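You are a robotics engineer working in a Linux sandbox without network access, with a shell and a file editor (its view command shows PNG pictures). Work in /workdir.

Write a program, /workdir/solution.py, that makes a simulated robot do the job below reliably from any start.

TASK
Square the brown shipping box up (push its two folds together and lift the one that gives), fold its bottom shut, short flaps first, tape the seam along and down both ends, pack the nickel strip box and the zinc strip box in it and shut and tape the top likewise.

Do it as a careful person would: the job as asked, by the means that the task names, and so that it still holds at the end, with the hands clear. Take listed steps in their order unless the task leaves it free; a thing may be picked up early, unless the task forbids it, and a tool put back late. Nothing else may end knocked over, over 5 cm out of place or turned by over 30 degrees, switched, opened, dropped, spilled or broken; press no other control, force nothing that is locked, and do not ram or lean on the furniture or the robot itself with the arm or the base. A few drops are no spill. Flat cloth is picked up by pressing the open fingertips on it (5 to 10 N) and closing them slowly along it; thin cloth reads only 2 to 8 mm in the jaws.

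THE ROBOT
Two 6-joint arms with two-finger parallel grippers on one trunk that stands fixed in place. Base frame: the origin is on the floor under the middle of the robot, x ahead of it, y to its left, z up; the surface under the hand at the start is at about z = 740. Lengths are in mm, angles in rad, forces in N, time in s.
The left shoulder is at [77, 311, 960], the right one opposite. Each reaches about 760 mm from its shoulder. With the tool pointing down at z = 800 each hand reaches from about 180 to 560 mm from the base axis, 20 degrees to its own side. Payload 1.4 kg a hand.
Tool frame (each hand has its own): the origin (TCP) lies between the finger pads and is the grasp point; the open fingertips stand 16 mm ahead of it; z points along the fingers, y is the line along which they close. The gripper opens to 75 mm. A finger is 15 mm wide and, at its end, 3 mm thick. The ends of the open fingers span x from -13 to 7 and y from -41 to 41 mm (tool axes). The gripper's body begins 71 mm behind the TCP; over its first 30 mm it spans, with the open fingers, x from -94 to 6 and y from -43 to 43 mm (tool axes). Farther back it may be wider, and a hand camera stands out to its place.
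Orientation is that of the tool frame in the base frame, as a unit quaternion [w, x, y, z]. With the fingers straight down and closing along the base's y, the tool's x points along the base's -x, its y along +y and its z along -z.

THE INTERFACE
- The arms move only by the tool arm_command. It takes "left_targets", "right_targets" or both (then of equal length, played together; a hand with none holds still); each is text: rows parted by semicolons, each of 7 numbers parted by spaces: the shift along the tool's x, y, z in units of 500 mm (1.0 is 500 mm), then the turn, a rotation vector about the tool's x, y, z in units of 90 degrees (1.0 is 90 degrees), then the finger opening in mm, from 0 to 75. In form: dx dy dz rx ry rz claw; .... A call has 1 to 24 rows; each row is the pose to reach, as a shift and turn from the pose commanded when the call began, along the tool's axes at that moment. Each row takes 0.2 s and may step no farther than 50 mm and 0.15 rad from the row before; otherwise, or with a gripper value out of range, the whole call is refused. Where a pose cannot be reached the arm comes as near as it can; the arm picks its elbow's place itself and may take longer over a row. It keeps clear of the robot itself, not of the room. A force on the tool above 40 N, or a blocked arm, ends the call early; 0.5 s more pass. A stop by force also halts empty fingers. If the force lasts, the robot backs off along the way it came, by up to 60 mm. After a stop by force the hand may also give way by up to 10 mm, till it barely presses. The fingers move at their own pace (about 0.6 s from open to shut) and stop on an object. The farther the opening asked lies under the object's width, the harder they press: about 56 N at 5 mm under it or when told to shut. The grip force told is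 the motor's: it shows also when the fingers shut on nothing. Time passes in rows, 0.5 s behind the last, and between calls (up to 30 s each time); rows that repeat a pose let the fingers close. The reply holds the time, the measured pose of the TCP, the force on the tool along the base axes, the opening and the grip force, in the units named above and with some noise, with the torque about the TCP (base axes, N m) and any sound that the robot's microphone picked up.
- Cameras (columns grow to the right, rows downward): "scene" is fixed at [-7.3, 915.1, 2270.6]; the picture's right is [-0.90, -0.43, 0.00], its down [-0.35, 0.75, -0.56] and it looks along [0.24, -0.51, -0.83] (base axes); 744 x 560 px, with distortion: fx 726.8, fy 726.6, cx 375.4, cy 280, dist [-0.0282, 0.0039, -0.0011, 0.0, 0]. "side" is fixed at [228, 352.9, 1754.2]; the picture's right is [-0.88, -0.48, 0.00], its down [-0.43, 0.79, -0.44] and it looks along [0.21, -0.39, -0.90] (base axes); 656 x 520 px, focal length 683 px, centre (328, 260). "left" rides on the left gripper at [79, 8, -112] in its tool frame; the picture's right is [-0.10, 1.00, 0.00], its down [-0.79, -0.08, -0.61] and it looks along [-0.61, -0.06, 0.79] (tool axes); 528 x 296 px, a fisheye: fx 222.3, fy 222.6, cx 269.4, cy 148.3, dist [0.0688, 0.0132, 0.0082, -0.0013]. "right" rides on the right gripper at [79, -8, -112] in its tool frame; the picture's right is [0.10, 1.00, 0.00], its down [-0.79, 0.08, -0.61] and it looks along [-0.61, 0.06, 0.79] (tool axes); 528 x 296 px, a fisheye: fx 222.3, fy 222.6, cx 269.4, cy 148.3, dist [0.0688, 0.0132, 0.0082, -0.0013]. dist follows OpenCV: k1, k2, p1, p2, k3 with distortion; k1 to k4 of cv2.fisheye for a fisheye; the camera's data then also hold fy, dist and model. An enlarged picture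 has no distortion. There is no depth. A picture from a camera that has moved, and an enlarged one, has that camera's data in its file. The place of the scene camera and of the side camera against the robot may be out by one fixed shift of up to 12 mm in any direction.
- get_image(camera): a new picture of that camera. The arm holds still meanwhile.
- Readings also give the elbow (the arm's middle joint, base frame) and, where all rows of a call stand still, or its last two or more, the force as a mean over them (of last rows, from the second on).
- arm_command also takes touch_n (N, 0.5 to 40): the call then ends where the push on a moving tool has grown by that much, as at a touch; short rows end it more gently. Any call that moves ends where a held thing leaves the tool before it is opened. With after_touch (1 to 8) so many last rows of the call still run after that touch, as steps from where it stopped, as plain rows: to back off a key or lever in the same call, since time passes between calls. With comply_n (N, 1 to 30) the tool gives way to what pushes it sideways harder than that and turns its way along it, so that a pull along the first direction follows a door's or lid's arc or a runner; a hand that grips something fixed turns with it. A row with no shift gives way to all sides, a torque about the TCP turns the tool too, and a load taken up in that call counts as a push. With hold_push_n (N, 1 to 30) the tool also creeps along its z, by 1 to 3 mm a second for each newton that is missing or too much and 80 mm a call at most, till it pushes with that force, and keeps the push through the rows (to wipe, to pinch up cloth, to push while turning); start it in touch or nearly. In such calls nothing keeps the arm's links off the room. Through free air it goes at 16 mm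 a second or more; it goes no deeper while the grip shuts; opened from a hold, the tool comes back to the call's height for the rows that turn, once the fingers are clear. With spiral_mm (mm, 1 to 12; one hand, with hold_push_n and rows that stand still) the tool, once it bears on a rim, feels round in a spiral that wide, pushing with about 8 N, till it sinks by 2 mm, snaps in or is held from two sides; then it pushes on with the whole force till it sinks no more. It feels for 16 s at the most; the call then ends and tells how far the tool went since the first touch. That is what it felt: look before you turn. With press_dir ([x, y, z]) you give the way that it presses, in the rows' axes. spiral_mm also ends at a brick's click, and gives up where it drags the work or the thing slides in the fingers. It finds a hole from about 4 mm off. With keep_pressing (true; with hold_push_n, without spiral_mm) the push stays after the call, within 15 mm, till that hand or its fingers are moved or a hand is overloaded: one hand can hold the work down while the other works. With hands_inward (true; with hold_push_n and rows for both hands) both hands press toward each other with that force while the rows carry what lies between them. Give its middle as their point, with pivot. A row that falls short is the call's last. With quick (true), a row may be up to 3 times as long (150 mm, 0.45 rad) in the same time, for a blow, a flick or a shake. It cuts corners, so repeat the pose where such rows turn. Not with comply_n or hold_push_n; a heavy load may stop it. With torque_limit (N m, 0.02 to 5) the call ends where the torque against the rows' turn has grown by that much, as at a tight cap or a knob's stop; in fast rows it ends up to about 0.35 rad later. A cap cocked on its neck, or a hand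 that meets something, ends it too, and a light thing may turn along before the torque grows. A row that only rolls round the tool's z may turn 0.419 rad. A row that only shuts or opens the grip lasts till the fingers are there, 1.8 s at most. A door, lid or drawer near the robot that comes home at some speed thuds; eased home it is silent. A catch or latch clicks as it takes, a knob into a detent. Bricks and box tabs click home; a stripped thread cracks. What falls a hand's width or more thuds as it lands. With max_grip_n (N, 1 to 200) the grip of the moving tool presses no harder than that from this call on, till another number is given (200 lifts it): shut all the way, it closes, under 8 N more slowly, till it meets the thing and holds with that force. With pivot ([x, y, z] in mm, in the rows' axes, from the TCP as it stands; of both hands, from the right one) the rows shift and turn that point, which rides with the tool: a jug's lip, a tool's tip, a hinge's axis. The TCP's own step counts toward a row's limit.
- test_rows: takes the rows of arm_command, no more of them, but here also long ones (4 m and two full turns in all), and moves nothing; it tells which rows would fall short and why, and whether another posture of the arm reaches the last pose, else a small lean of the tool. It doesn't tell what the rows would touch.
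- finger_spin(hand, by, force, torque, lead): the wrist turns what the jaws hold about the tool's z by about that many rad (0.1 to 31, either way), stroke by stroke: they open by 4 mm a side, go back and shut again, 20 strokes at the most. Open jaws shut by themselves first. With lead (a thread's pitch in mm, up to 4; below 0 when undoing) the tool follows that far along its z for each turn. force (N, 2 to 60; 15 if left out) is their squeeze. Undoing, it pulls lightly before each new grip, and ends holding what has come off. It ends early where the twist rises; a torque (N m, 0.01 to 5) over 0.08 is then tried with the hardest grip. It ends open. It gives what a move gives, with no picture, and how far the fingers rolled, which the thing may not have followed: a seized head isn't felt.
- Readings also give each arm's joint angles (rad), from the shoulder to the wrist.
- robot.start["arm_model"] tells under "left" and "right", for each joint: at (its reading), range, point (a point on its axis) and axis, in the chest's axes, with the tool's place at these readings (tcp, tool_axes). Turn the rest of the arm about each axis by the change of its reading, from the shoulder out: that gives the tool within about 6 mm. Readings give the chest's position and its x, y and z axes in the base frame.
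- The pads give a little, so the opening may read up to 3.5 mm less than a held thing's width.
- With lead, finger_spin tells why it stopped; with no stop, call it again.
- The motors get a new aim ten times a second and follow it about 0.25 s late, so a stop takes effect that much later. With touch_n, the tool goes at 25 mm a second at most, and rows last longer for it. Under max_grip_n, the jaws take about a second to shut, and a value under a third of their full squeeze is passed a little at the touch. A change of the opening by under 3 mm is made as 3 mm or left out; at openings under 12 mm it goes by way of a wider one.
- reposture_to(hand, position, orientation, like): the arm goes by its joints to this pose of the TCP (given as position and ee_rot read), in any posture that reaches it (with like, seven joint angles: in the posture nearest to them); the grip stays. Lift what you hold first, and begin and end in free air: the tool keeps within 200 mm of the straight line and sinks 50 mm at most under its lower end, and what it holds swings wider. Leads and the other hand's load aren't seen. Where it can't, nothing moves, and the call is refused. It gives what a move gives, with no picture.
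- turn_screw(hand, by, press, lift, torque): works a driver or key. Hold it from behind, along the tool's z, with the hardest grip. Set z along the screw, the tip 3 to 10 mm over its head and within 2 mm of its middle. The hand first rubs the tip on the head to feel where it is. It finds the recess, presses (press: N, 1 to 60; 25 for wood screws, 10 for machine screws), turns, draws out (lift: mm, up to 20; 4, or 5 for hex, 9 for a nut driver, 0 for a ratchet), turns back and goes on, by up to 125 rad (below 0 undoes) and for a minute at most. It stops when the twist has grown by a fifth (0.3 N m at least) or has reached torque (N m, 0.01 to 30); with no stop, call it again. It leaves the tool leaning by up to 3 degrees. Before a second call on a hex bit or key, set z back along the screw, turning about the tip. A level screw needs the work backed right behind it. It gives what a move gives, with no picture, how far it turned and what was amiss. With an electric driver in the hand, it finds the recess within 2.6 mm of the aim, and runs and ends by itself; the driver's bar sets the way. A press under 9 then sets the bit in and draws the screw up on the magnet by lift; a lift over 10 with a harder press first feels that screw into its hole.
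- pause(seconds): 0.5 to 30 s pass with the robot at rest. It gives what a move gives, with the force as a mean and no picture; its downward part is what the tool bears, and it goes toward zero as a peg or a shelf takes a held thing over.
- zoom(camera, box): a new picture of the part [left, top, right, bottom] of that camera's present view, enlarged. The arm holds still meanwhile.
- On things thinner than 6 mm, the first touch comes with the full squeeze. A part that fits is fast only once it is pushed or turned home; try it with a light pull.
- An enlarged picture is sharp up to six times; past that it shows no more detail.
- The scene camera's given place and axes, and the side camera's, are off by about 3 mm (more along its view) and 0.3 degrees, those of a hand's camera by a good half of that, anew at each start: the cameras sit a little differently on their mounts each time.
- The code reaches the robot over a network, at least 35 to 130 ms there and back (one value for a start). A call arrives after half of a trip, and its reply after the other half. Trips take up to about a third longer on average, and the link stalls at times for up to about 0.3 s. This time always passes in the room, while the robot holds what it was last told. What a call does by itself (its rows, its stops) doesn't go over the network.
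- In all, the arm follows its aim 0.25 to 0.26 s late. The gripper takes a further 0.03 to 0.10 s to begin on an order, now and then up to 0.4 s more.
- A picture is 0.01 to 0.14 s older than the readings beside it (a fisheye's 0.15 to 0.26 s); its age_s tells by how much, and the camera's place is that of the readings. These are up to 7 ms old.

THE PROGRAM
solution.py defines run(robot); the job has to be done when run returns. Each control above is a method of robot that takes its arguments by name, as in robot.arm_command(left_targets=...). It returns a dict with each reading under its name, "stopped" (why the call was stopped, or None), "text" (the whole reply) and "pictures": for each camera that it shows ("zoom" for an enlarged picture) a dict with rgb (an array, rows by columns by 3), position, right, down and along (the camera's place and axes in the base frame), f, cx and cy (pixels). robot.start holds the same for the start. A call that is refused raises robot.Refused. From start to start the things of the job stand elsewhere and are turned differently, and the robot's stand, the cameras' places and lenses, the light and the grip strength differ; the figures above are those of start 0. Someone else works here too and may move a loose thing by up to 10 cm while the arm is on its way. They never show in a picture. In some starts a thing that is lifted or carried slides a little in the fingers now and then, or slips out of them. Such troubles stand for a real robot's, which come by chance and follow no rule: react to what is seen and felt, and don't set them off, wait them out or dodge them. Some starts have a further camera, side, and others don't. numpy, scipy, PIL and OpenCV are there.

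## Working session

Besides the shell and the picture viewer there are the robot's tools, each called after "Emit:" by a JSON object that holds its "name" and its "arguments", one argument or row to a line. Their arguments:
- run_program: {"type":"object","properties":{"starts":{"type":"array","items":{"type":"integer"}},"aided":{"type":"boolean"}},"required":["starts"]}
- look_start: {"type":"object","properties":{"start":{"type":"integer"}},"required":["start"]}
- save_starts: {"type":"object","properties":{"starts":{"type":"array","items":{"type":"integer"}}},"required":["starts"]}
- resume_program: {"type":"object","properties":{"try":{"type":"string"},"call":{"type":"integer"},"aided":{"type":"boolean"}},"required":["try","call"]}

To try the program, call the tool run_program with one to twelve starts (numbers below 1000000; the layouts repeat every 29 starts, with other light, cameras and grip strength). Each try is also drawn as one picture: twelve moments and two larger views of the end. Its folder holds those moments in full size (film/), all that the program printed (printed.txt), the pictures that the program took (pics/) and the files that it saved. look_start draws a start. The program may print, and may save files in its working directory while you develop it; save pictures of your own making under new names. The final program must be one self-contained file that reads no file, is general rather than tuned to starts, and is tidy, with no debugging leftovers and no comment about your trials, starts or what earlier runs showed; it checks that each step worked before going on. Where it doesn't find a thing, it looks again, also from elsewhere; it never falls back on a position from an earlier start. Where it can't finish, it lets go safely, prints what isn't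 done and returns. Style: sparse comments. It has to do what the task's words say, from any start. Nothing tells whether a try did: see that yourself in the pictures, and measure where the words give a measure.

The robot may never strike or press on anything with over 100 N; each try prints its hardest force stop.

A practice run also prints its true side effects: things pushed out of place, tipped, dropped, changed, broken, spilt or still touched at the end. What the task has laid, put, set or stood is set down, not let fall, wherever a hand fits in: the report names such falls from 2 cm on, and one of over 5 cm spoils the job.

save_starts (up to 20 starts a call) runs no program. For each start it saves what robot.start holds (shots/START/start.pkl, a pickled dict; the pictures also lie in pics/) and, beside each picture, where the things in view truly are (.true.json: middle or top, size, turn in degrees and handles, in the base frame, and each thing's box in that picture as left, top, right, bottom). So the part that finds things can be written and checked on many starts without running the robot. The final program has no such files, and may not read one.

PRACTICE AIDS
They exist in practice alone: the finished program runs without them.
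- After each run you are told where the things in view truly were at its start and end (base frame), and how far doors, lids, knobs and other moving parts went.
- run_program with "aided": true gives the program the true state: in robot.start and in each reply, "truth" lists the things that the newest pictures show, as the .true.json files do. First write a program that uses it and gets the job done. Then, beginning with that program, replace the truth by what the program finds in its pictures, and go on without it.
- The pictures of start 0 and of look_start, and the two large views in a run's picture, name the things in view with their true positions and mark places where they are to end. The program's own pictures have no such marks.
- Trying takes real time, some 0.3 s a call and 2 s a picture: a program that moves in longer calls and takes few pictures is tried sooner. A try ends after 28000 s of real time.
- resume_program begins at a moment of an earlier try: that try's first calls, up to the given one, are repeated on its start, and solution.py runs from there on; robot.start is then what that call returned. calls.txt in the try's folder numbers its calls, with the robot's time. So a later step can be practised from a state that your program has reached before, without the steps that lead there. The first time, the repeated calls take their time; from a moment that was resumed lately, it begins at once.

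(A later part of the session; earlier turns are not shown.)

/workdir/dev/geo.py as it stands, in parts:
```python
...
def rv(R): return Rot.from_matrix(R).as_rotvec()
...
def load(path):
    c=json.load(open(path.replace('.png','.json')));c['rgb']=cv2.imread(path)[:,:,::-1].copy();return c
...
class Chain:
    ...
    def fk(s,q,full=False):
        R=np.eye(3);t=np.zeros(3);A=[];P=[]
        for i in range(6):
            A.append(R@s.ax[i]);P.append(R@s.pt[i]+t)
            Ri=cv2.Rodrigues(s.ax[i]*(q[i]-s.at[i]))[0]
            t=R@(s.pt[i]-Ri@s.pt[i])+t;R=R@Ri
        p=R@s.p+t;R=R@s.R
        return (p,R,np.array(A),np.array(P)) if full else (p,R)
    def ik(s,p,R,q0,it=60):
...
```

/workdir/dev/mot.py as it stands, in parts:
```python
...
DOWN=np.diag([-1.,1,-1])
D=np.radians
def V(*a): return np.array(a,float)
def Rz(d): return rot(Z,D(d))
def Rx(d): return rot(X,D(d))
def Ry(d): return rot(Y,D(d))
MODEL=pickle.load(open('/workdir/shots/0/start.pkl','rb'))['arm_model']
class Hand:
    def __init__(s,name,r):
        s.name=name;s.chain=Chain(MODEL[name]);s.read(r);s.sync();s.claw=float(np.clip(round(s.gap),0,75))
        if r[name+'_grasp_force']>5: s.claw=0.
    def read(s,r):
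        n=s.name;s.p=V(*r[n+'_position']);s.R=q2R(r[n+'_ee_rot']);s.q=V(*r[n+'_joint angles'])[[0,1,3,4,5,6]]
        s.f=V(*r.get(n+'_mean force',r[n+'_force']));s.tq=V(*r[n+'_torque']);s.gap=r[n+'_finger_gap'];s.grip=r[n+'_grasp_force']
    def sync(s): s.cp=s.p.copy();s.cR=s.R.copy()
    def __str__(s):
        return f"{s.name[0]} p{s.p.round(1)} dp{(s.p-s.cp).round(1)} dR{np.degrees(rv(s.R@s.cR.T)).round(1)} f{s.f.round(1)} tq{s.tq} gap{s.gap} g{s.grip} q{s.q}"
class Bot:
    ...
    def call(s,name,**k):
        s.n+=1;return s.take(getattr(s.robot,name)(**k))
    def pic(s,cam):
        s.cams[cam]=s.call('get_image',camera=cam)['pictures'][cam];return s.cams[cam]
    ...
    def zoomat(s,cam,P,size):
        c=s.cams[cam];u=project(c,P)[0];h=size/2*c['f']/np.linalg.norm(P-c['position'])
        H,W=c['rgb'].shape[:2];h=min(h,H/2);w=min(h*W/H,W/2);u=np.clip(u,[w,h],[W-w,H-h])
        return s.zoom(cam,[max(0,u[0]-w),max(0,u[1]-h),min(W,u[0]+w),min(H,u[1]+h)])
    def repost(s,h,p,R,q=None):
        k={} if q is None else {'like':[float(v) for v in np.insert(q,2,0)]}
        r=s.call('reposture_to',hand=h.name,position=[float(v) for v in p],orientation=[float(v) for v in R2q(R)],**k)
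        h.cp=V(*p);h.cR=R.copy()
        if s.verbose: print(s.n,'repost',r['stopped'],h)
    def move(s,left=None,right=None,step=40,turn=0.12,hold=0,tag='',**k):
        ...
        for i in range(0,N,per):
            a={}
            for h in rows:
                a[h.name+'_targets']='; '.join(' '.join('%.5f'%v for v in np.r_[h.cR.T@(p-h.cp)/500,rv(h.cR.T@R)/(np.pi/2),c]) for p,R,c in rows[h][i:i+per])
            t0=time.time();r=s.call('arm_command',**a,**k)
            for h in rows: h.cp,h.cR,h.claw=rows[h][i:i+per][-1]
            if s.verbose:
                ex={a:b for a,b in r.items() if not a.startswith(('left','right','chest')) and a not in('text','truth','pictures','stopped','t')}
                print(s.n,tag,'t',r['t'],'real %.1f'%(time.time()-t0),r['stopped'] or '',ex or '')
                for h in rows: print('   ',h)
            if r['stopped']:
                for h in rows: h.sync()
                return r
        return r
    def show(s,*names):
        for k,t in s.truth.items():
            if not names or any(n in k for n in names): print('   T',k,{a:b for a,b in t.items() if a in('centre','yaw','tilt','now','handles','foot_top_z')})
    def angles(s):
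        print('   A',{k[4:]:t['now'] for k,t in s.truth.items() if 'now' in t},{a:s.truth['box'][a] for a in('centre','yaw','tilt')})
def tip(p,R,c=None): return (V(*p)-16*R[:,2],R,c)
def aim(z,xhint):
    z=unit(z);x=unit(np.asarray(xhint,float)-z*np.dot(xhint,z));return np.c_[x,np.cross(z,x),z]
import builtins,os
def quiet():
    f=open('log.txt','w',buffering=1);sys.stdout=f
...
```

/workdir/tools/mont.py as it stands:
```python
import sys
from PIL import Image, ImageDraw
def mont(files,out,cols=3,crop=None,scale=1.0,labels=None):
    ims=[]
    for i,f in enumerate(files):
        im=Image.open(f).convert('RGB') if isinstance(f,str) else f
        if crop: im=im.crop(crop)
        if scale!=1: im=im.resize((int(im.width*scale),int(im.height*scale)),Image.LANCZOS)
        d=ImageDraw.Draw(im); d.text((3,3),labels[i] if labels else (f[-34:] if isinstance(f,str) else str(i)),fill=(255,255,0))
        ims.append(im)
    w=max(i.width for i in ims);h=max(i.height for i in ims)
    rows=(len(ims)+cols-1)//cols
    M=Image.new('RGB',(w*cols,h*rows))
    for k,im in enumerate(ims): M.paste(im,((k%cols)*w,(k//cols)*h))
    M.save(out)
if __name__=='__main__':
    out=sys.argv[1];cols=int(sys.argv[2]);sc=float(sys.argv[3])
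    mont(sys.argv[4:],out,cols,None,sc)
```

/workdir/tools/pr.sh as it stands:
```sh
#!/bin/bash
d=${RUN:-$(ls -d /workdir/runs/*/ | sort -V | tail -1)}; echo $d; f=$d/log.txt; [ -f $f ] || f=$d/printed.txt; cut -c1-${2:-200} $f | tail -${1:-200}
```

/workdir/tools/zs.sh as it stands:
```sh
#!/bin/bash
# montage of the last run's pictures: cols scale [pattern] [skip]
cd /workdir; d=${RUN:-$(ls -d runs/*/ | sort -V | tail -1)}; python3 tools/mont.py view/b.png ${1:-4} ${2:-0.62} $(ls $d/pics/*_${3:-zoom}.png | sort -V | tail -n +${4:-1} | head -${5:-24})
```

View /workdir/view/a.png

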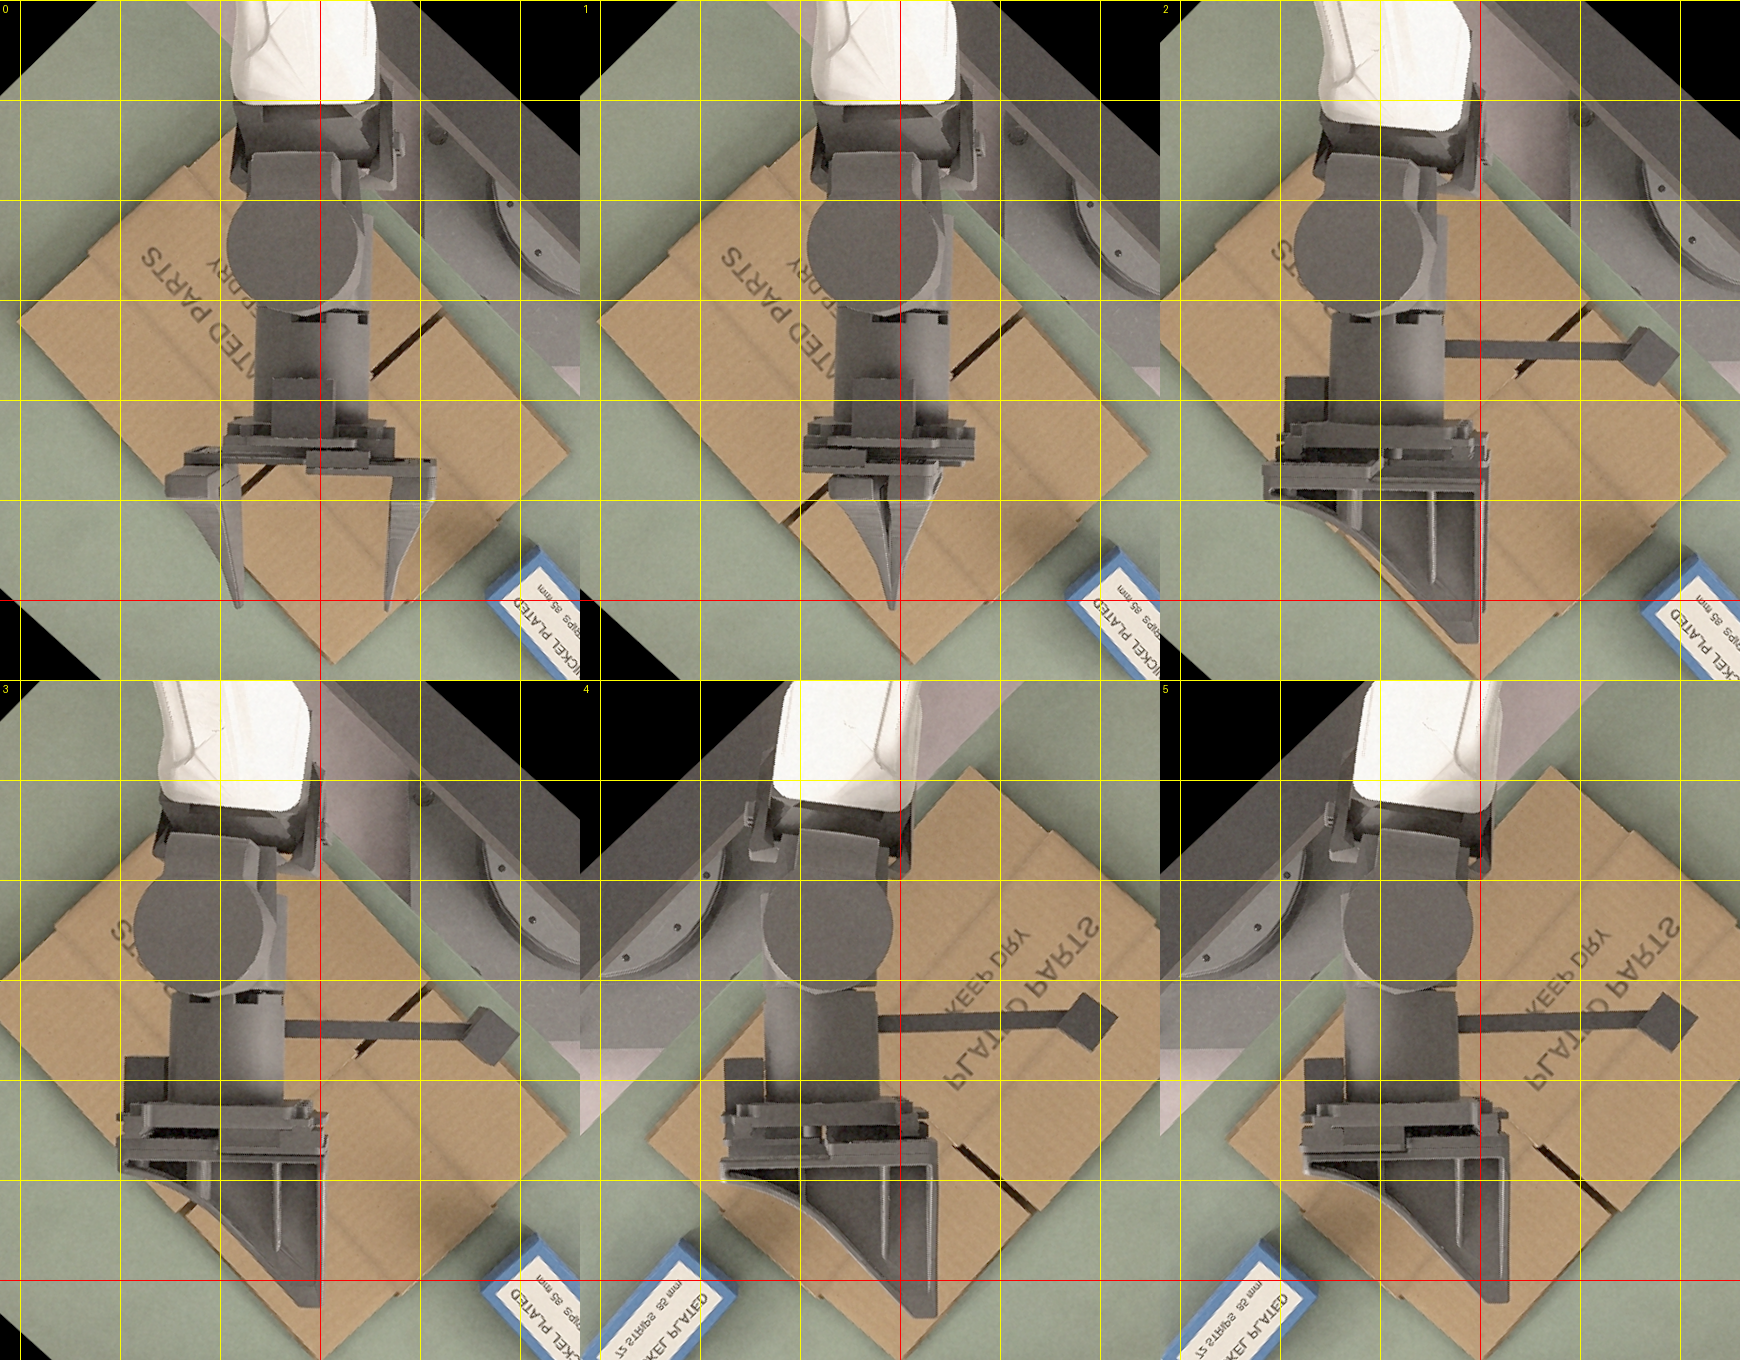

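```bash
cd /workdir; python3 - <<'E'
s=open('dev/mot.py').read()
a=s.index("    def angles(s):");b=s.index("def tip(")
s=s[:a]+"""    def angles(s):
        g=lambda n:s.truth.get('box '+n,{}).get('now',np.nan)
        t=s.truth['box']
        print('   A wall %.0f/%.0f'%(g('left wall'),g('right wall')),*[e[0].upper()+' '+' '.join('%s%.0f'%(k[0],g(k+' '+e+' flap')) for k in('left','right','front','back')) for e in('bottom','top')],t['centre'],t['yaw'],t['tilt'])
"""+s[b:]
s=s.replace("""f"{s.name[0]} p{s.p.round(1)} dp{(s.p-s.cp).round(1)} dR{np.degrees(rv(s.R@s.cR.T)).round(1)} f{s.f.round(1)} tq{s.tq} gap{s.gap} g{s.grip} q{s.q}\"""","""f"{s.name[0]} p{ii(s.p)} dp{ii(s.p-s.cp)} dR{ii(np.degrees(rv(s.R@s.cR.T)))} f{ii(s.f)} gap{s.gap:.0f} q{ii(np.degrees(s.q))}\"""")
s=s.replace("class Hand:","def ii(v): return '('+','.join('%.0f'%a for a in v)+')'\nclass Hand:")
s=s.replace("""                print(s.n,tag,'t',r['t'],'real %.1f'%(time.time()-t0),r['stopped'] or '',ex or '')
                for h in rows: print('   ',h)""","""                print(s.n,tag,*[str(h) for h in rows],(r['stopped'] or '')[:80],str(ex)[:150] if ex else '')""")
open('dev/mot.py','w').write(s)
E
cat > solution.py <<'E'
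import sys;sys.path.insert(0,'/workdir/dev')
from mot import *
def run(robot):
    quiet();b=Bot(robot);L,R=b.L,b.R
    RL=Rx(-50)@DOWN;RR=Rx(25)@DOWN
    b.repost(R,V(300,-380,950),DOWN)
    Rg=Rz(35)@DOWN
    b.repost(L,V(416,156,900),Rg)
    b.move(left=(V(416,156,755),Rg,75),step=20,hold=2)
    b.move(left=(None,None,0),hold=3)
    b.move(left=[(V(416,156,800),),(V(500,290,800),DOWN),(V(500,290,750),)],step=20,hold=2)
    b.move(left=(None,None,75),hold=3)
    b.move(left=(V(480,280,880),))
    b.pic('side');b.show('strip')
    b.move(left=tip((350,110,860),RL,0),right=tip((350,-268,860),RR,0))
    b.move(left=tip((350,110,725),RL,0),right=tip((350,-268,725),RR,0),step=20,hold=2)
    b.move(left=tip((350,88,725),RL,0),right=tip((350,-230,725),RR,0),step=8,hold=2)
    b.zoomat('side',V(350,-70,780),400);b.angles()
    for th in (10,20,45,70,90,110):
        b.move(right=[tip((350,-105-128*np.cos(D(t)),742+128*np.sin(D(t))),RR) for t in (th-10,th)],step=10,hold=1)
        b.zoomat('side',V(350,-70,780),400);b.angles()
    b.move(right=tip((350,-180,880),RR),step=10);b.angles()
    b.call('pause',seconds=3);b.angles()
    b.zoomat('side',V(350,-70,780),400);b.angles()
E
```

```text
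(no output)
```

Emit:
{"name": "run_program", "arguments": {
  "starts": [12],
  "aided": true
}}

```text
start 12: the program ran to its end; ended at 43 s after 27 calls; force stops 1, the hardest at 40 N; side effects: ct carton left is still touched; ct carton right is still touched; picture: runs/009_start12/film.png
truly, at the start (base frame, mm): brown shipping box middle [350.0, -5.0, 742.0], turned -90.0 degrees; nickel strip box middle [296.0, 288.0, 758.0], turned -137.0 degrees; brown shipping box inside top [310.0, -5.0, 813.0], turned -90.0 degrees; zinc strip box middle [416.0, 156.0, 758.0], turned -145.0 degrees; brown shipping box left bottom flap middle [273.0, 25.0, 748.0], turned to 0.0 degrees (shut 90.0, open 0.0); brown shipping box front bottom flap middle [269.0, -5.0, 742.0], turned to 0.0 degrees (shut 90.0, open 0.0); brown shipping box left wall middle [350.0, 25.0, 748.0], turned to 2.0 degrees (shut 90.0, open 0.0); brown shipping box back bottom flap middle [269.0, -145.0, 751.0], turned to 0.0 degrees (shut 90.0, open 0.0); brown shipping box back wall middle [350.0, -145.0, 751.0], turned to 178.0 degrees (shut 90.0, open 0.0); brown shipping box left top flap middle [427.0, 25.0, 748.0], turned to 0.0 degrees (shut 90.0, open 0.0); brown shipping box front top flap middle [431.0, -5.0, 742.0], turned to 0.0 degrees (shut 90.0, open 0.0); brown shipping box back top flap middle [431.0, -145.0, 751.0], turned to 0.0 degrees (shut 90.0, open 0.0); red tape gun middle [389.0, -388.0, 769.0], turned 5.0 degrees; box leaflet middle [714.0, -35.0, 873.0], turned -90.0 degrees
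truly, at the end (base frame, mm): brown shipping box middle [351.0, 17.0, 778.0], turned -93.0 degrees; nickel strip box middle [296.0, 288.0, 758.0], turned -137.0 degrees; brown shipping box inside top [313.0, 46.0, 845.0], turned -93.0 degrees; zinc strip box middle [492.0, 286.0, 758.0], turned -179.0 degrees; brown shipping box left wall middle [353.0, 48.0, 773.0], turned to 2.0 degrees (shut 90.0, open 0.0); brown shipping box right wall middle [342.0, -140.0, 843.0], turned to 2.0 degrees (shut 90.0, open 0.0); brown shipping box left top flap middle [430.0, 43.0, 773.0], turned to 0.0 degrees (shut 90.0, open 0.0); brown shipping box right top flap middle [419.0, -144.0, 843.0], turned to 0.0 degrees (shut 90.0, open 0.0); brown shipping box back wall middle [344.0, -109.0, 838.0], turned to 178.0 degrees (shut 90.0, open 0.0); brown shipping box left bottom flap middle [275.0, 52.0, 773.0], turned to 0.0 degrees (shut 90.0, open 0.0); brown shipping box right bottom flap middle [265.0, -135.0, 843.0], turned to 0.0 degrees (shut 90.0, open 0.0); brown shipping box front top flap middle [432.0, 13.0, 778.0], turned to 0.0 degrees (shut 90.0, open 0.0); brown shipping box back top flap middle [425.0, -114.0, 838.0], turned to 0.0 degrees (shut 90.0, open 0.0); brown shipping box back bottom flap middle [262.0, -105.0, 838.0], turned to 0.0 degrees (shut 90.0, open 0.0); brown shipping box front bottom flap middle [270.0, 22.0, 778.0], turned to 0.0 degrees (shut 90.0, open 0.0); red tape gun middle [388.0, -388.0, 769.0], turned 4.0 degrees
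truly, parts that move: brown shipping box left bottom flap turns from 90 (shut) to 0 (open) degrees: 0 at the start, 0 to 0 on the way, 0 at the end; brown shipping box front bottom flap turns from 90 (shut) to 0 (open) degrees: 0 at the start, 0 to 0 on the way, 0 at the end; brown shipping box left wall turns from 90 (shut) to 0 (open) degrees: 2 at the start, 2 to 2.1 on the way, 2 at the end; brown shipping box back bottom flap turns from 90 (shut) to 0 (open) degrees: 0 at the start, 0 to 0 on the way, 0 at the end; brown shipping box back wall turns from 90 (shut) to 0 (open) degrees: 178 at the start, 178 to 178 on the way, 178 at the end; brown shipping box left top flap turns from 90 (shut) to 0 (open) degrees: 0 at the start, 0 to 0 on the way, 0 at the end; brown shipping box front top flap turns from 90 (shut) to 0 (open) degrees: 0 at the start, 0 to 0 on the way, 0 at the end; brown shipping box back top flap turns from 90 (shut) to 0 (open) degrees: 0 at the start, 0 to 0 on the way, 0 at the end
```

```bash
cd /workdir; tools/zs.sh; tools/pr.sh 60
```

```text
/workdir/runs/009_start12/
1 repost None r p(299,-379,949) dp(-1,1,-1) dR(-0,2,-2) f(4,-1,2) gap75 q(-16,7,105,70,91,-13)
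2 repost None l p(400,163,898) dp(-16,7,-2) dR(1,3,-4) f(-3,2,-1) gap75 q(17,32,83,69,90,48)
3  l p(420,155,765) dp(4,-1,10) dR(-0,-0,-0) f(0,0,2) gap75 q(17,44,94,41,90,51)  
4  l p(419,156,764) dp(3,0,9) dR(-0,-0,-0) f(2,-1,5) gap52 q(17,44,94,41,90,51)  
5  l p(494,287,766) dp(-6,-3,16) dR(0,1,1) f(-4,-1,3) gap52 q(1,59,65,57,90,2)  
6  l p(494,286,766) dp(-6,-4,16) dR(0,1,0) f(-0,-0,-0) gap75 q(2,59,65,57,90,2)  
7  l p(484,284,864) dp(4,4,-16) dR(0,0,0) f(-1,0,-2) gap75 q(2,49,61,70,90,2)  
   T nickel strip box {'centre': [296.0, 288.0, 758.0], 'yaw': -137.0, 'tilt': 0, 'foot_top_z': [740.0, 776.0]}
   T zinc strip box {'centre': [492.0, 286.0, 758.0], 'yaw': -179.0, 'tilt': 0, 'foot_top_z': [740.0, 776.0]}
9  l p(343,132,856) dp(-7,10,-15) dR(3,3,-0) f(4,2,-2) gap0 q(8,25,117,32,43,11) r p(350,-282,882) dp(-0,-7,7) dR(-2,-0,1) f(-0,0,1) gap0 q(-8,20,107,56,67,-10)  
10  l p(351,126,751) dp(1,4,16) dR(-1,1,1) f(-1,6,9) gap0 q(8,44,121,5,39,13) r p(353,-279,753) dp(3,-4,14) dR(-1,-0,0) f(0,-3,8) gap0 q(-8,37,116,30,66,-9)  
11  l p(359,108,754) dp(9,8,19) dR(-3,0,2) f(-1,11,10) gap0 q(10,45,121,0,38,18) r p(354,-276,755) dp(4,-39,15) dR(-7,1,-1) f(2,-14,15) gap0 q(-5,36,116,30,72,-4) stopped in row 7 (left hand): the for
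   A wall 2/nan B l0 rnan f0 b0 T l0 rnan f0 b0 [350.0, -12.0, 742.0] -90.0 0
13  r p(355,-249,765) dp(5,-11,-13) dR(-3,-1,1) f(2,-4,-3) gap0 q(-2,34,117,29,68,-3)  {'stops so far': '1, the hardest at 40 N'}
   A wall 2/nan B l0 rnan f0 b0 T l0 rnan f0 b0 [350.0, -5.0, 744.0] -89.0 1
15  r p(353,-246,786) dp(3,-14,-15) dR(-3,-1,1) f(2,-6,-2) gap0 q(-1,30,117,33,68,-2)  {'stops so far': '1, the hardest at 40 N'}
   A wall 2/nan B l0 rnan f0 b0 T l0 rnan f0 b0 [350.0, -4.0, 750.0] -90.0 5
17  r p(347,-233,827) dp(-3,-31,-20) dR(-7,0,0) f(-0,-9,-1) gap0 q(3,23,115,41,72,2)  {'stops so far': '1, the hardest at 40 N'}
   A wall 2/nan B l0 rnan f0 b0 T l0 rnan f0 b0 [348.0, 1.0, 762.0] -91.0 12
19  r p(343,-215,854) dp(-7,-59,-23) dR(-14,1,-0) f(-0,-16,1) gap0 q(9,20,112,48,79,10)  {'stops so far': '1, the hardest at 40 N'}
   A wall 2/2 B l0 r0 f0 b0 T l0 rnan f0 b0 [348.0, 9.0, 770.0] -92.0 16
21  r p(328,-200,862) dp(-22,-89,-22) dR(-21,4,0) f(-3,-22,4) gap0 q(15,20,109,53,85,15)  {'stops so far': '1, the hardest at 40 N'}
   A wall 2/2 B l0 r0 f0 b0 T l0 rnan f0 b0 [344.0, 16.0, 772.0] -95.0 18
23  r p(314,-186,863) dp(-36,-118,-14) dR(-27,6,-0) f(-7,-29,8) gap0 q(21,22,108,57,89,22)  {'stops so far': '1, the hardest at 40 N'}
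   A wall 2/2 B l0 r0 f0 b0 T l0 rnan f0 b0 [343.0, 25.0, 773.0] -99.0 18
25  r p(342,-204,884) dp(-8,-18,-11) dR(-6,3,-1) f(3,-5,2) gap0 q(7,18,108,54,71,8)  {'stops so far': '1, the hardest at 40 N'}
   A wall 2/2 B l0 r0 f0 b0 T l0 rnan f0 b0 [351.0, 18.0, 778.0] -93.0 22
   A wall 2/2 B l0 r0 f0 b0 T l0 rnan f0 b0 [351.0, 17.0, 778.0] -93.0 22
   A wall 2/2 B l0 r0 f0 b0 T l0 r0 f0 b0 [351.0, 17.0, 778.0] -93.0 22
```

View /workdir/view/b.png

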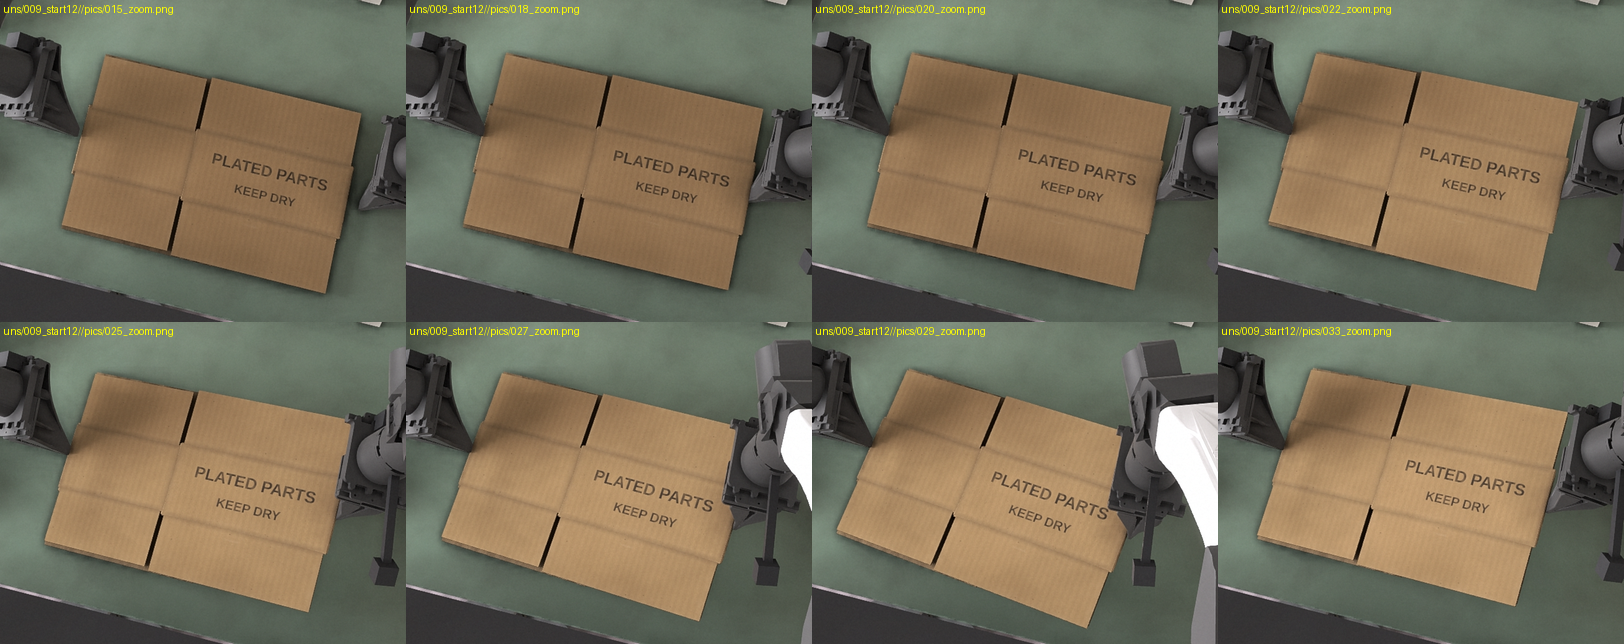

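```bash
cd /workdir; grep -o "stopped in row 7.*" runs/009_start12/log.txt | head -2; cat runs/009_start12/calls.txt | sed -n 8,14p; cat > solution.py <<'E'
import sys;sys.path.insert(0,'/workdir/dev')
from mot import *
def run(robot):
    quiet();b=Bot(robot);L,R=b.L,b.R
    b.repost(L,V(250,400,950),DOWN)
    b.repost(R,V(300,-300,950),DOWN)
    for y in (-345,-175,-5):
        Rr=Ry(-25)@DOWN
        b.move(right=(V(330,y,810),Rr),hold=2)
        b.pic('right');b.zoomat('right',V(310,y,746),50);b.zoomat('right',V(245,y,746),50)
        for k in ('right wall','left wall','back wall','right bottom flap','left bottom flap','back bottom flap','front bottom flap'): print(b.truth.get('box '+k))
E
```

```text
stopped in row 7 (left hand): the force on the tool passed its limit at 40 N (th {'stops so far': '1, the hardest at 40 N', 'stopped in row 7 (left hand)': 'the force on the tool passed its limit at 40 N (the readings are from afte
8 15.0 s get_image
9 17.2 s arm_command
10 19.7 s arm_command
11 21.9 s arm_command
12 22.0 s zoom
13 24.2 s arm_command
14 24.4 s zoom
```

Emit:
{"name": "run_program", "arguments": {
  "starts": [26],
  "aided": true
}}

```text
start 26: the program ran to its end; ended at 9 s after 14 calls; force stops 0; side effects: none; picture: runs/010_start26/film.png
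truly, at the start (base frame, mm): brown shipping box middle [350.0, -105.0, 742.0], turned -90.0 degrees; nickel strip box middle [361.0, 136.0, 758.0], turned 115.0 degrees; brown shipping box inside top [310.0, -105.0, 813.0], turned -90.0 degrees; zinc strip box middle [473.0, 180.0, 758.0], turned 133.0 degrees; brown shipping box left bottom flap middle [273.0, -75.0, 748.0], turned to 0.0 degrees (shut 90.0, open 0.0); brown shipping box front bottom flap middle [269.0, -105.0, 742.0], turned to 0.0 degrees (shut 90.0, open 0.0); brown shipping box left wall middle [350.0, -75.0, 748.0], turned to 2.0 degrees (shut 90.0, open 0.0); brown shipping box back bottom flap middle [269.0, -245.0, 751.0], turned to 0.0 degrees (shut 90.0, open 0.0); brown shipping box back wall middle [350.0, -245.0, 751.0], turned to 178.0 degrees (shut 90.0, open 0.0); brown shipping box left top flap middle [427.0, -75.0, 748.0], turned to 0.0 degrees (shut 90.0, open 0.0); brown shipping box front top flap middle [431.0, -105.0, 742.0], turned to 0.0 degrees (shut 90.0, open 0.0); brown shipping box right bottom flap middle [273.0, -275.0, 744.0], turned to -0.0 degrees (shut 90.0, open 0.0); brown shipping box right wall middle [350.0, -275.0, 744.0], turned to 2.0 degrees (shut 90.0, open 0.0); brown shipping box back top flap middle [431.0, -245.0, 751.0], turned to 0.0 degrees (shut 90.0, open 0.0); brown shipping box right top flap middle [428.0, -275.0, 744.0], turned to -0.0 degrees (shut 90.0, open 0.0); red tape gun middle [389.0, -488.0, 769.0], turned 5.0 degrees
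truly, at the end (base frame, mm): brown shipping box middle [350.0, -105.0, 742.0], turned -90.0 degrees; nickel strip box middle [361.0, 136.0, 758.0], turned 115.0 degrees; brown shipping box inside top [310.0, -105.0, 813.0], turned -90.0 degrees; zinc strip box middle [473.0, 180.0, 758.0], turned 133.0 degrees; brown shipping box left wall middle [350.0, -75.0, 748.0], turned to 2.0 degrees (shut 90.0, open 0.0); brown shipping box left bottom flap middle [273.0, -75.0, 748.0], turned to 0.0 degrees (shut 90.0, open 0.0); brown shipping box front bottom flap middle [269.0, -105.0, 742.0], turned to 0.0 degrees (shut 90.0, open 0.0); brown shipping box left top flap middle [427.0, -75.0, 748.0], turned to 0.0 degrees (shut 90.0, open 0.0); brown shipping box front top flap middle [431.0, -105.0, 742.0], turned to 0.0 degrees (shut 90.0, open 0.0); brown shipping box back wall middle [350.0, -245.0, 751.0], turned to 178.0 degrees (shut 90.0, open 0.0); brown shipping box back bottom flap middle [269.0, -245.0, 751.0], turned to 0.0 degrees (shut 90.0, open 0.0); brown shipping box back top flap middle [431.0, -245.0, 751.0], turned to 0.0 degrees (shut 90.0, open 0.0); brown shipping box right wall middle [350.0, -275.0, 744.0], turned to 2.0 degrees (shut 90.0, open 0.0); brown shipping box right bottom flap middle [273.0, -275.0, 744.0], turned to -0.0 degrees (shut 90.0, open 0.0); brown shipping box right top flap middle [428.0, -275.0, 744.0], turned to -0.0 degrees (shut 90.0, open 0.0); box leaflet middle [714.0, -135.0, 873.0], turned -90.0 degrees
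truly, parts that move: brown shipping box left bottom flap turns from 90 (shut) to 0 (open) degrees: 0 at the start, 0 to 0 on the way, 0 at the end; brown shipping box front bottom flap turns from 90 (shut) to 0 (open) degrees: 0 at the start, 0 to 0 on the way, 0 at the end; brown shipping box left wall turns from 90 (shut) to 0 (open) degrees: 2 at the start, 2 to 2 on the way, 2 at the end; brown shipping box back bottom flap turns from 90 (shut) to 0 (open) degrees: 0 at the start, 0 to 0 on the way, 0 at the end; brown shipping box back wall turns from 90 (shut) to 0 (open) degrees: 178 at the start, 178 to 178 on the way, 178 at the end; brown shipping box left top flap turns from 90 (shut) to 0 (open) degrees: 0 at the start, 0 to 0 on the way, 0 at the end; brown shipping box front top flap turns from 90 (shut) to 0 (open) degrees: 0 at the start, 0 to 0 on the way, 0 at the end; brown shipping box right bottom flap turns from 90 (shut) to 0 (open) degrees: -0 at the start, -0 to -0 on the way, -0 at the end
```

```bash
cd /workdir; tools/zs.sh 3 1; tools/pr.sh 7 330
```

```text
/workdir/runs/010_start26/
{'name': 'brown shipping box right wall', 'centre': [350.0, -275.0, 744.0], 'moves': 'turns', 'axis': [-1.0, 0.0, 0.0], 'pivot': [350.0, -205.0, 743.0], 'now': 2.0, 'shut_open': [90.0, 0.0]}
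{'name': 'brown shipping box left wall', 'centre': [350.0, -75.0, 748.0], 'moves': 'turns', 'axis': [-1.0, 0.0, 0.0], 'pivot': [350.0, -145.0, 749.0], 'now': 2.0, 'shut_open': [90.0, 0.0]}
{'name': 'brown shipping box back wall', 'centre': [350.0, -245.0, 751.0], 'moves': 'turns', 'axis': [-1.0, 0.0, 0.0], 'pivot': [350.0, -345.0, 749.0], 'now': 178.0, 'shut_open': [90.0, 0.0]}
{'name': 'brown shipping box right bottom flap', 'centre': [273.0, -275.0, 744.0], 'handles': [[245.0, -253.0, 743.0]], 'moves': 'turns', 'axis': [0.0, 1.0, -0.03], 'pivot': [308.0, -275.0, 744.0], 'now': -0.0, 'shut_open': [90.0, 0.0]}
{'name': 'brown shipping box left bottom flap', 'centre': [273.0, -75.0, 748.0], 'handles': [[245.0, -97.0, 749.0]], 'moves': 'turns', 'axis': [0.0, -1.0, 0.03], 'pivot': [308.0, -75.0, 748.0], 'now': 0.0, 'shut_open': [90.0, 0.0]}
{'name': 'brown shipping box back bottom flap', 'centre': [269.0, -245.0, 751.0], 'handles': [[242.0, -277.0, 751.0]], 'moves': 'turns', 'axis': [0.0, -1.0, 0.0], 'pivot': [304.0, -245.0, 751.0], 'now': 0.0, 'shut_open': [90.0, 0.0]}
{'name': 'brown shipping box front bottom flap', 'centre': [269.0, -105.0, 742.0], 'handles': [[241.0, -73.0, 742.0]], 'moves': 'turns', 'axis': [0.0, 1.0, 0.0], 'pivot': [304.0, -105.0, 742.0], 'now': 0.0, 'shut_open': [90.0, 0.0]}
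```

View /workdir/view/b.png

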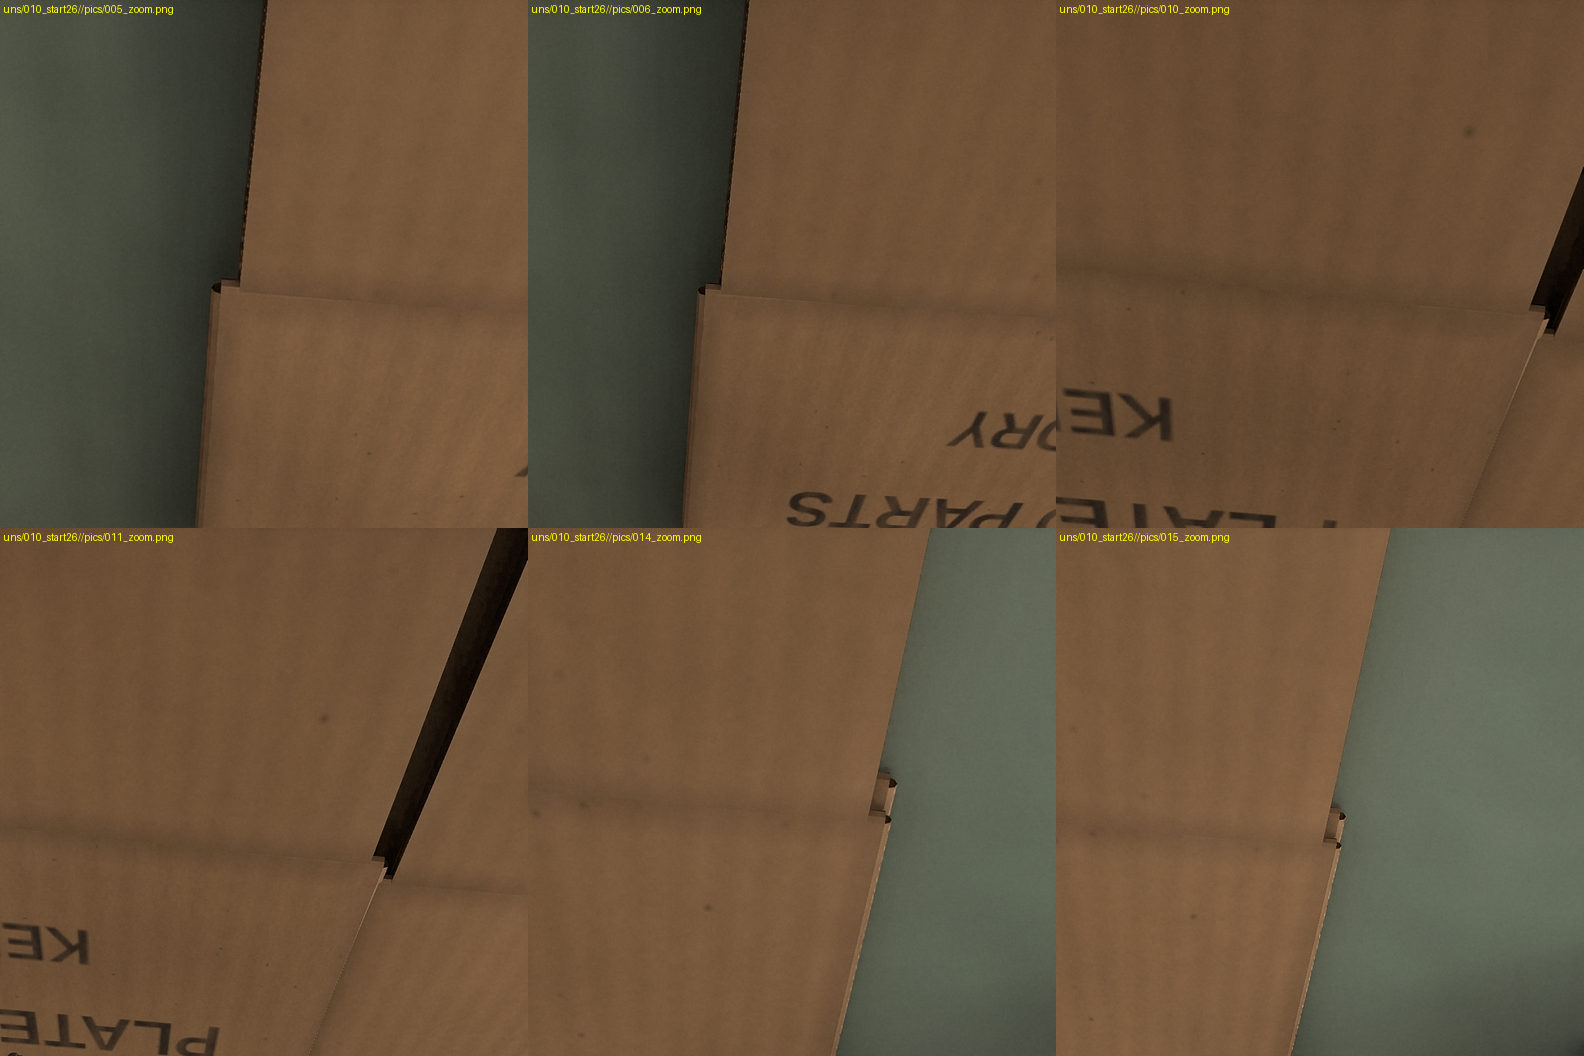

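```bash
cd /workdir; cat > solution.py <<'E'
import sys;sys.path.insert(0,'/workdir/dev')
from mot import *
def run(robot):
    quiet();b=Bot(robot);L,R=b.L,b.R;log=[]
    b.repost(L,V(250,400,950),DOWN)
    b.repost(R,V(300,-300,950),DOWN)
    for Rr in (DOWN,Rx(35)@DOWN,Ry(-25)@DOWN):
        p=V(480,-250,740) if Rr[0,2]>.2 else V(400,-290,740)
        p=V(215,-200,740) if 0 else V(490,-200,740) if Rr[0,2]>.2 else V(400,-275,740)
        b.move(right=tip(p+Z*90,Rr,0))
        b.move(right=tip(p,Rr,0),step=15)
        for d in ((0,0,-25),(0,0,-45),(15,0,-45),(0,15,-45),(-15,0,-45),(0,-15,-45),(0,0,-25)):
            r=b.move(right=tip(p+d,Rr,0),step=8,hold=3)
            if r['stopped']: print(r['text']);break
            log.append((R.chain.ik(R.cp,R.cR,R.q)[0],R.q,R.f,R.tq))
        b.move(right=tip(p+Z*90,Rr,0))
    pickle.dump(log,open('log.pkl','wb'))
E
cat > tools/fit2.py <<'E'
import sys;sys.path.insert(0,'dev')
from mot import *
log=pickle.load(open(sys.argv[1],'rb'));ch=Chain(MODEL['right']);E=[];T=[]
for qc,q,f,tq in log:
    p,R,A,P=ch.fk(q,True);J=np.r_[np.cross(A,p-P).T/1000,A.T]
    E.append(q-qc);T.append(J.T@np.r_[f,tq]);print(np.degrees(E[-1]).round(1),T[-1],f,tq)
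E=np.array(E);T=np.array(T)
for j in range(6):
    k,c=np.polyfit(E[:,j],T[:,j],1);print(j,'kp %.1f off %.2f res %.3f'%(k,c,np.std(T[:,j]-k*E[:,j]-c)))
E
```

```text
(no output)
```

Emit:
{"name": "run_program", "arguments": {
  "starts": [12],
  "aided": true
}}

```text
start 12: the program ran to its end; ended at 57 s after 32 calls; force stops 0; side effects: none; picture: runs/011_start12/film.png
truly, at the start (base frame, mm): brown shipping box middle [350.0, -5.0, 742.0], turned -90.0 degrees; nickel strip box middle [296.0, 288.0, 758.0], turned -137.0 degrees; brown shipping box inside top [310.0, -5.0, 813.0], turned -90.0 degrees; zinc strip box middle [416.0, 156.0, 758.0], turned -145.0 degrees; brown shipping box left bottom flap middle [273.0, 25.0, 748.0], turned to 0.0 degrees (shut 90.0, open 0.0); brown shipping box front bottom flap middle [269.0, -5.0, 742.0], turned to 0.0 degrees (shut 90.0, open 0.0); brown shipping box left wall middle [350.0, 25.0, 748.0], turned to 2.0 degrees (shut 90.0, open 0.0); brown shipping box back bottom flap middle [269.0, -145.0, 751.0], turned to 0.0 degrees (shut 90.0, open 0.0); brown shipping box back wall middle [350.0, -145.0, 751.0], turned to 178.0 degrees (shut 90.0, open 0.0); brown shipping box left top flap middle [427.0, 25.0, 748.0], turned to 0.0 degrees (shut 90.0, open 0.0); brown shipping box front top flap middle [431.0, -5.0, 742.0], turned to 0.0 degrees (shut 90.0, open 0.0); brown shipping box back top flap middle [431.0, -145.0, 751.0], turned to 0.0 degrees (shut 90.0, open 0.0); red tape gun middle [389.0, -388.0, 769.0], turned 5.0 degrees; box leaflet middle [714.0, -35.0, 873.0], turned -90.0 degrees
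truly, at the end (base frame, mm): brown shipping box middle [350.0, -5.0, 742.0], turned -90.0 degrees; nickel strip box middle [296.0, 288.0, 758.0], turned -137.0 degrees; brown shipping box inside top [310.0, -5.0, 813.0], turned -90.0 degrees; zinc strip box middle [416.0, 156.0, 758.0], turned -145.0 degrees; brown shipping box back top flap middle [431.0, -145.0, 751.0], turned to 0.0 degrees (shut 90.0, open 0.0); brown shipping box back wall middle [350.0, -145.0, 751.0], turned to 178.0 degrees (shut 90.0, open 0.0); red tape gun middle [397.0, -390.0, 769.0], turned 5.0 degrees; brown shipping box front top flap middle [431.0, -5.0, 742.0], turned to 0.0 degrees (shut 90.0, open 0.0); brown shipping box back bottom flap middle [269.0, -145.0, 751.0], turned to 0.0 degrees (shut 90.0, open 0.0); brown shipping box left top flap middle [427.0, 25.0, 748.0], turned to 0.0 degrees (shut 90.0, open 0.0); box leaflet middle [714.0, -35.0, 873.0], turned -90.0 degrees; brown shipping box left wall middle [350.0, 25.0, 748.0], turned to 2.0 degrees (shut 90.0, open 0.0); brown shipping box front bottom flap middle [269.0, -5.0, 742.0], turned to 0.0 degrees (shut 90.0, open 0.0); brown shipping box left bottom flap middle [273.0, 25.0, 748.0], turned to 0.0 degrees (shut 90.0, open 0.0)
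truly, parts that move: brown shipping box left bottom flap turns from 90 (shut) to 0 (open) degrees: 0 at the start, 0 to 0 on the way, 0 at the end; brown shipping box front bottom flap turns from 90 (shut) to 0 (open) degrees: 0 at the start, 0 to 0 on the way, 0 at the end; brown shipping box left wall turns from 90 (shut) to 0 (open) degrees: 2 at the start, 2 to 2 on the way, 2 at the end; brown shipping box back bottom flap turns from 90 (shut) to 0 (open) degrees: 0 at the start, 0 to 0 on the way, 0 at the end; brown shipping box back wall turns from 90 (shut) to 0 (open) degrees: 178 at the start, 178 to 178 on the way, 178 at the end; brown shipping box left top flap turns from 90 (shut) to 0 (open) degrees: 0 at the start, 0 to 0 on the way, 0 at the end; brown shipping box front top flap turns from 90 (shut) to 0 (open) degrees: 0 at the start, 0 to 0 on the way, 0 at the end; brown shipping box back top flap turns from 90 (shut) to 0 (open) degrees: 0 at the start, 0 to 0 on the way, 0 at the end
```

```bash
cd /workdir; python3 tools/fit2.py $(ls -d runs/*/ | tail -1)log.pkl; tools/pr.sh 200 400 | grep -i stop | head -5
```

```text
[-0.4 -3.  -0.9  3.1  0.3 -0.9] [-0.42 -3.25 -1.3   0.58  0.18 -0.09] [-0.56 -1.35 10.4 ] [0.02 0.01 0.03]
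[-0.4 -5.8 -1.2  6.2  0.3 -1. ] [-0.32 -6.44 -1.72  1.83  0.08 -0.04] [-4.08 -1.14 22.15] [ 0.05 -0.07 -0.01]
[-0.3 -5.3 -0.7  8.4  0.3 -0.9] [-0.32 -5.93 -1.08  2.23  0.14 -0.1 ] [-4.96 -1.35 21.04] [ 0.02 -0.1   0.04]
[-1.1 -4.5 -3.3  8.7  2.8 -1.8] [-1.16 -7.74 -4.22  0.48  0.71 -0.18] [ 2.82 -3.11 22.11] [-0.05  0.03 -0.01]
[ 0.4 -4.9 -3.3  6.3  2.8  0.1] [ 0.03 -8.11 -4.75  0.1   0.19 -0.03] [ 3.02  0.31 23.12] [-0.09  0.   -0.01]
[ 0.8 -5.7 -1.4  6.4 -0.6  0.9] [ 0.72 -6.55 -1.82  1.81 -0.37  0.07] [-4.07  1.83 22.42] [-0.04 -0.08  0.02]
[-0.7 -2.9 -1.2  3.4 -0.3 -1. ] [-0.38 -4.31 -1.84  0.63  0.11 -0.07] [-0.54 -1.2  13.4 ] [ 0.05 -0.06  0.02]
[ 0.4 -4.2 -0.3  3.7 -2.6  0.9] [ 0.71 -4.22 -0.73  1.1  -0.57  0.17] [-4.1   2.17 13.75] [-0.97 -0.6  -0.14]
[ 0.3 -6.5 -1.   7.4 -2.8  1. ] [ 0.5  -7.75 -1.62  1.88 -0.66  0.26] [-6.67  1.54 24.75] [-1.8  -0.97 -0.19]
[ 0.1 -6.2 -0.7  8.3 -3.3  1.6] [ 0.5  -7.28 -1.32  2.05 -0.67  0.38] [-6.85  1.63 23.22] [-1.67 -0.83 -0.26]
[-1.2 -5.7 -2.8  7.7 -2.6  0.4] [-1.8  -9.11 -4.32  0.42 -0.24  0.17] [-0.16 -4.51 24.53] [-1.62 -0.72 -0.2 ]
[ 0.2 -5.6 -3.3  5.1 -3.9  2.4] [-0.64 -9.15 -4.53  0.17 -0.73  0.26] [ 0.91 -1.05 24.48] [-1.69 -0.74 -0.25]
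[ 1.5 -6.3 -0.9  5.6 -5.4  2.4] [ 1.86 -7.52 -1.55  1.79 -1.22  0.37] [-5.9   5.52 23.65] [-1.8  -0.93 -0.22]
[-0.1 -3.2 -2.1  4.1 -4.7  0.1] [-0.19 -6.19 -3.38 -0.23 -0.52 -0.02] [ 1.47 -0.19 15.32] [-1.17 -0.74 -0.09]
[-0.1 -3.9 -1.5  4.5 -1.  -0.9] [ 0.07 -4.77 -1.43  0.46  0.05 -0.1 ] [-4.57 -1.04 14.14] [-0.07  0.24  0.04]
[-0.1 -6.8 -1.4  7.3 -0.9 -0.9] [ 0.36 -8.73 -2.04  1.14 -0.04 -0.08] [-10.6   -1.75  26.57] [-0.03  0.31  0.02]
[ 0.3 -7.4 -0.2  9.  -0.7 -0.4] [ 0.55 -8.9  -1.03  2.19 -0.09 -0.16] [-14.2   -2.24  28.72] [-0.05  0.34  0.06]
[-0.4 -6.3 -2.5  9.2  1.5 -2.4] [  0.17 -10.01  -3.84   0.38   0.33  -0.27] [-6.52 -1.46 27.78] [-0.13  0.36  0.1 ]
[ 0.7 -6.1 -2.7  5.6  2.  -1.1] [ 0.82 -9.64 -3.9  -0.11  0.1  -0.1 ] [-6.58  0.29 26.81] [-0.16  0.33  0.01]
[ 1.4 -7.3 -0.6  5.7 -0.7  1. ] [ 1.29 -8.5  -1.17  1.54 -0.38  0.09] [-13.97  -0.04  27.27] [-0.07  0.23 -0.09]
[-0.1 -4.5  0.   2.6 -1.4 -0.7] [ 0.21 -4.72 -0.03  1.32 -0.03 -0.12] [-9.55 -1.97 16.17] [-0.02  0.12  0.06]
0 kp 60.4 off 0.06 res 0.340
1 kp 65.3 off -1.01 res 1.221
2 kp 75.8 off -0.26 res 0.274
3 kp 7.4 off 0.24 res 0.744
4 kp 10.0 off -0.00 res 0.190
5 kp 7.5 off 0.03 res 0.066
```

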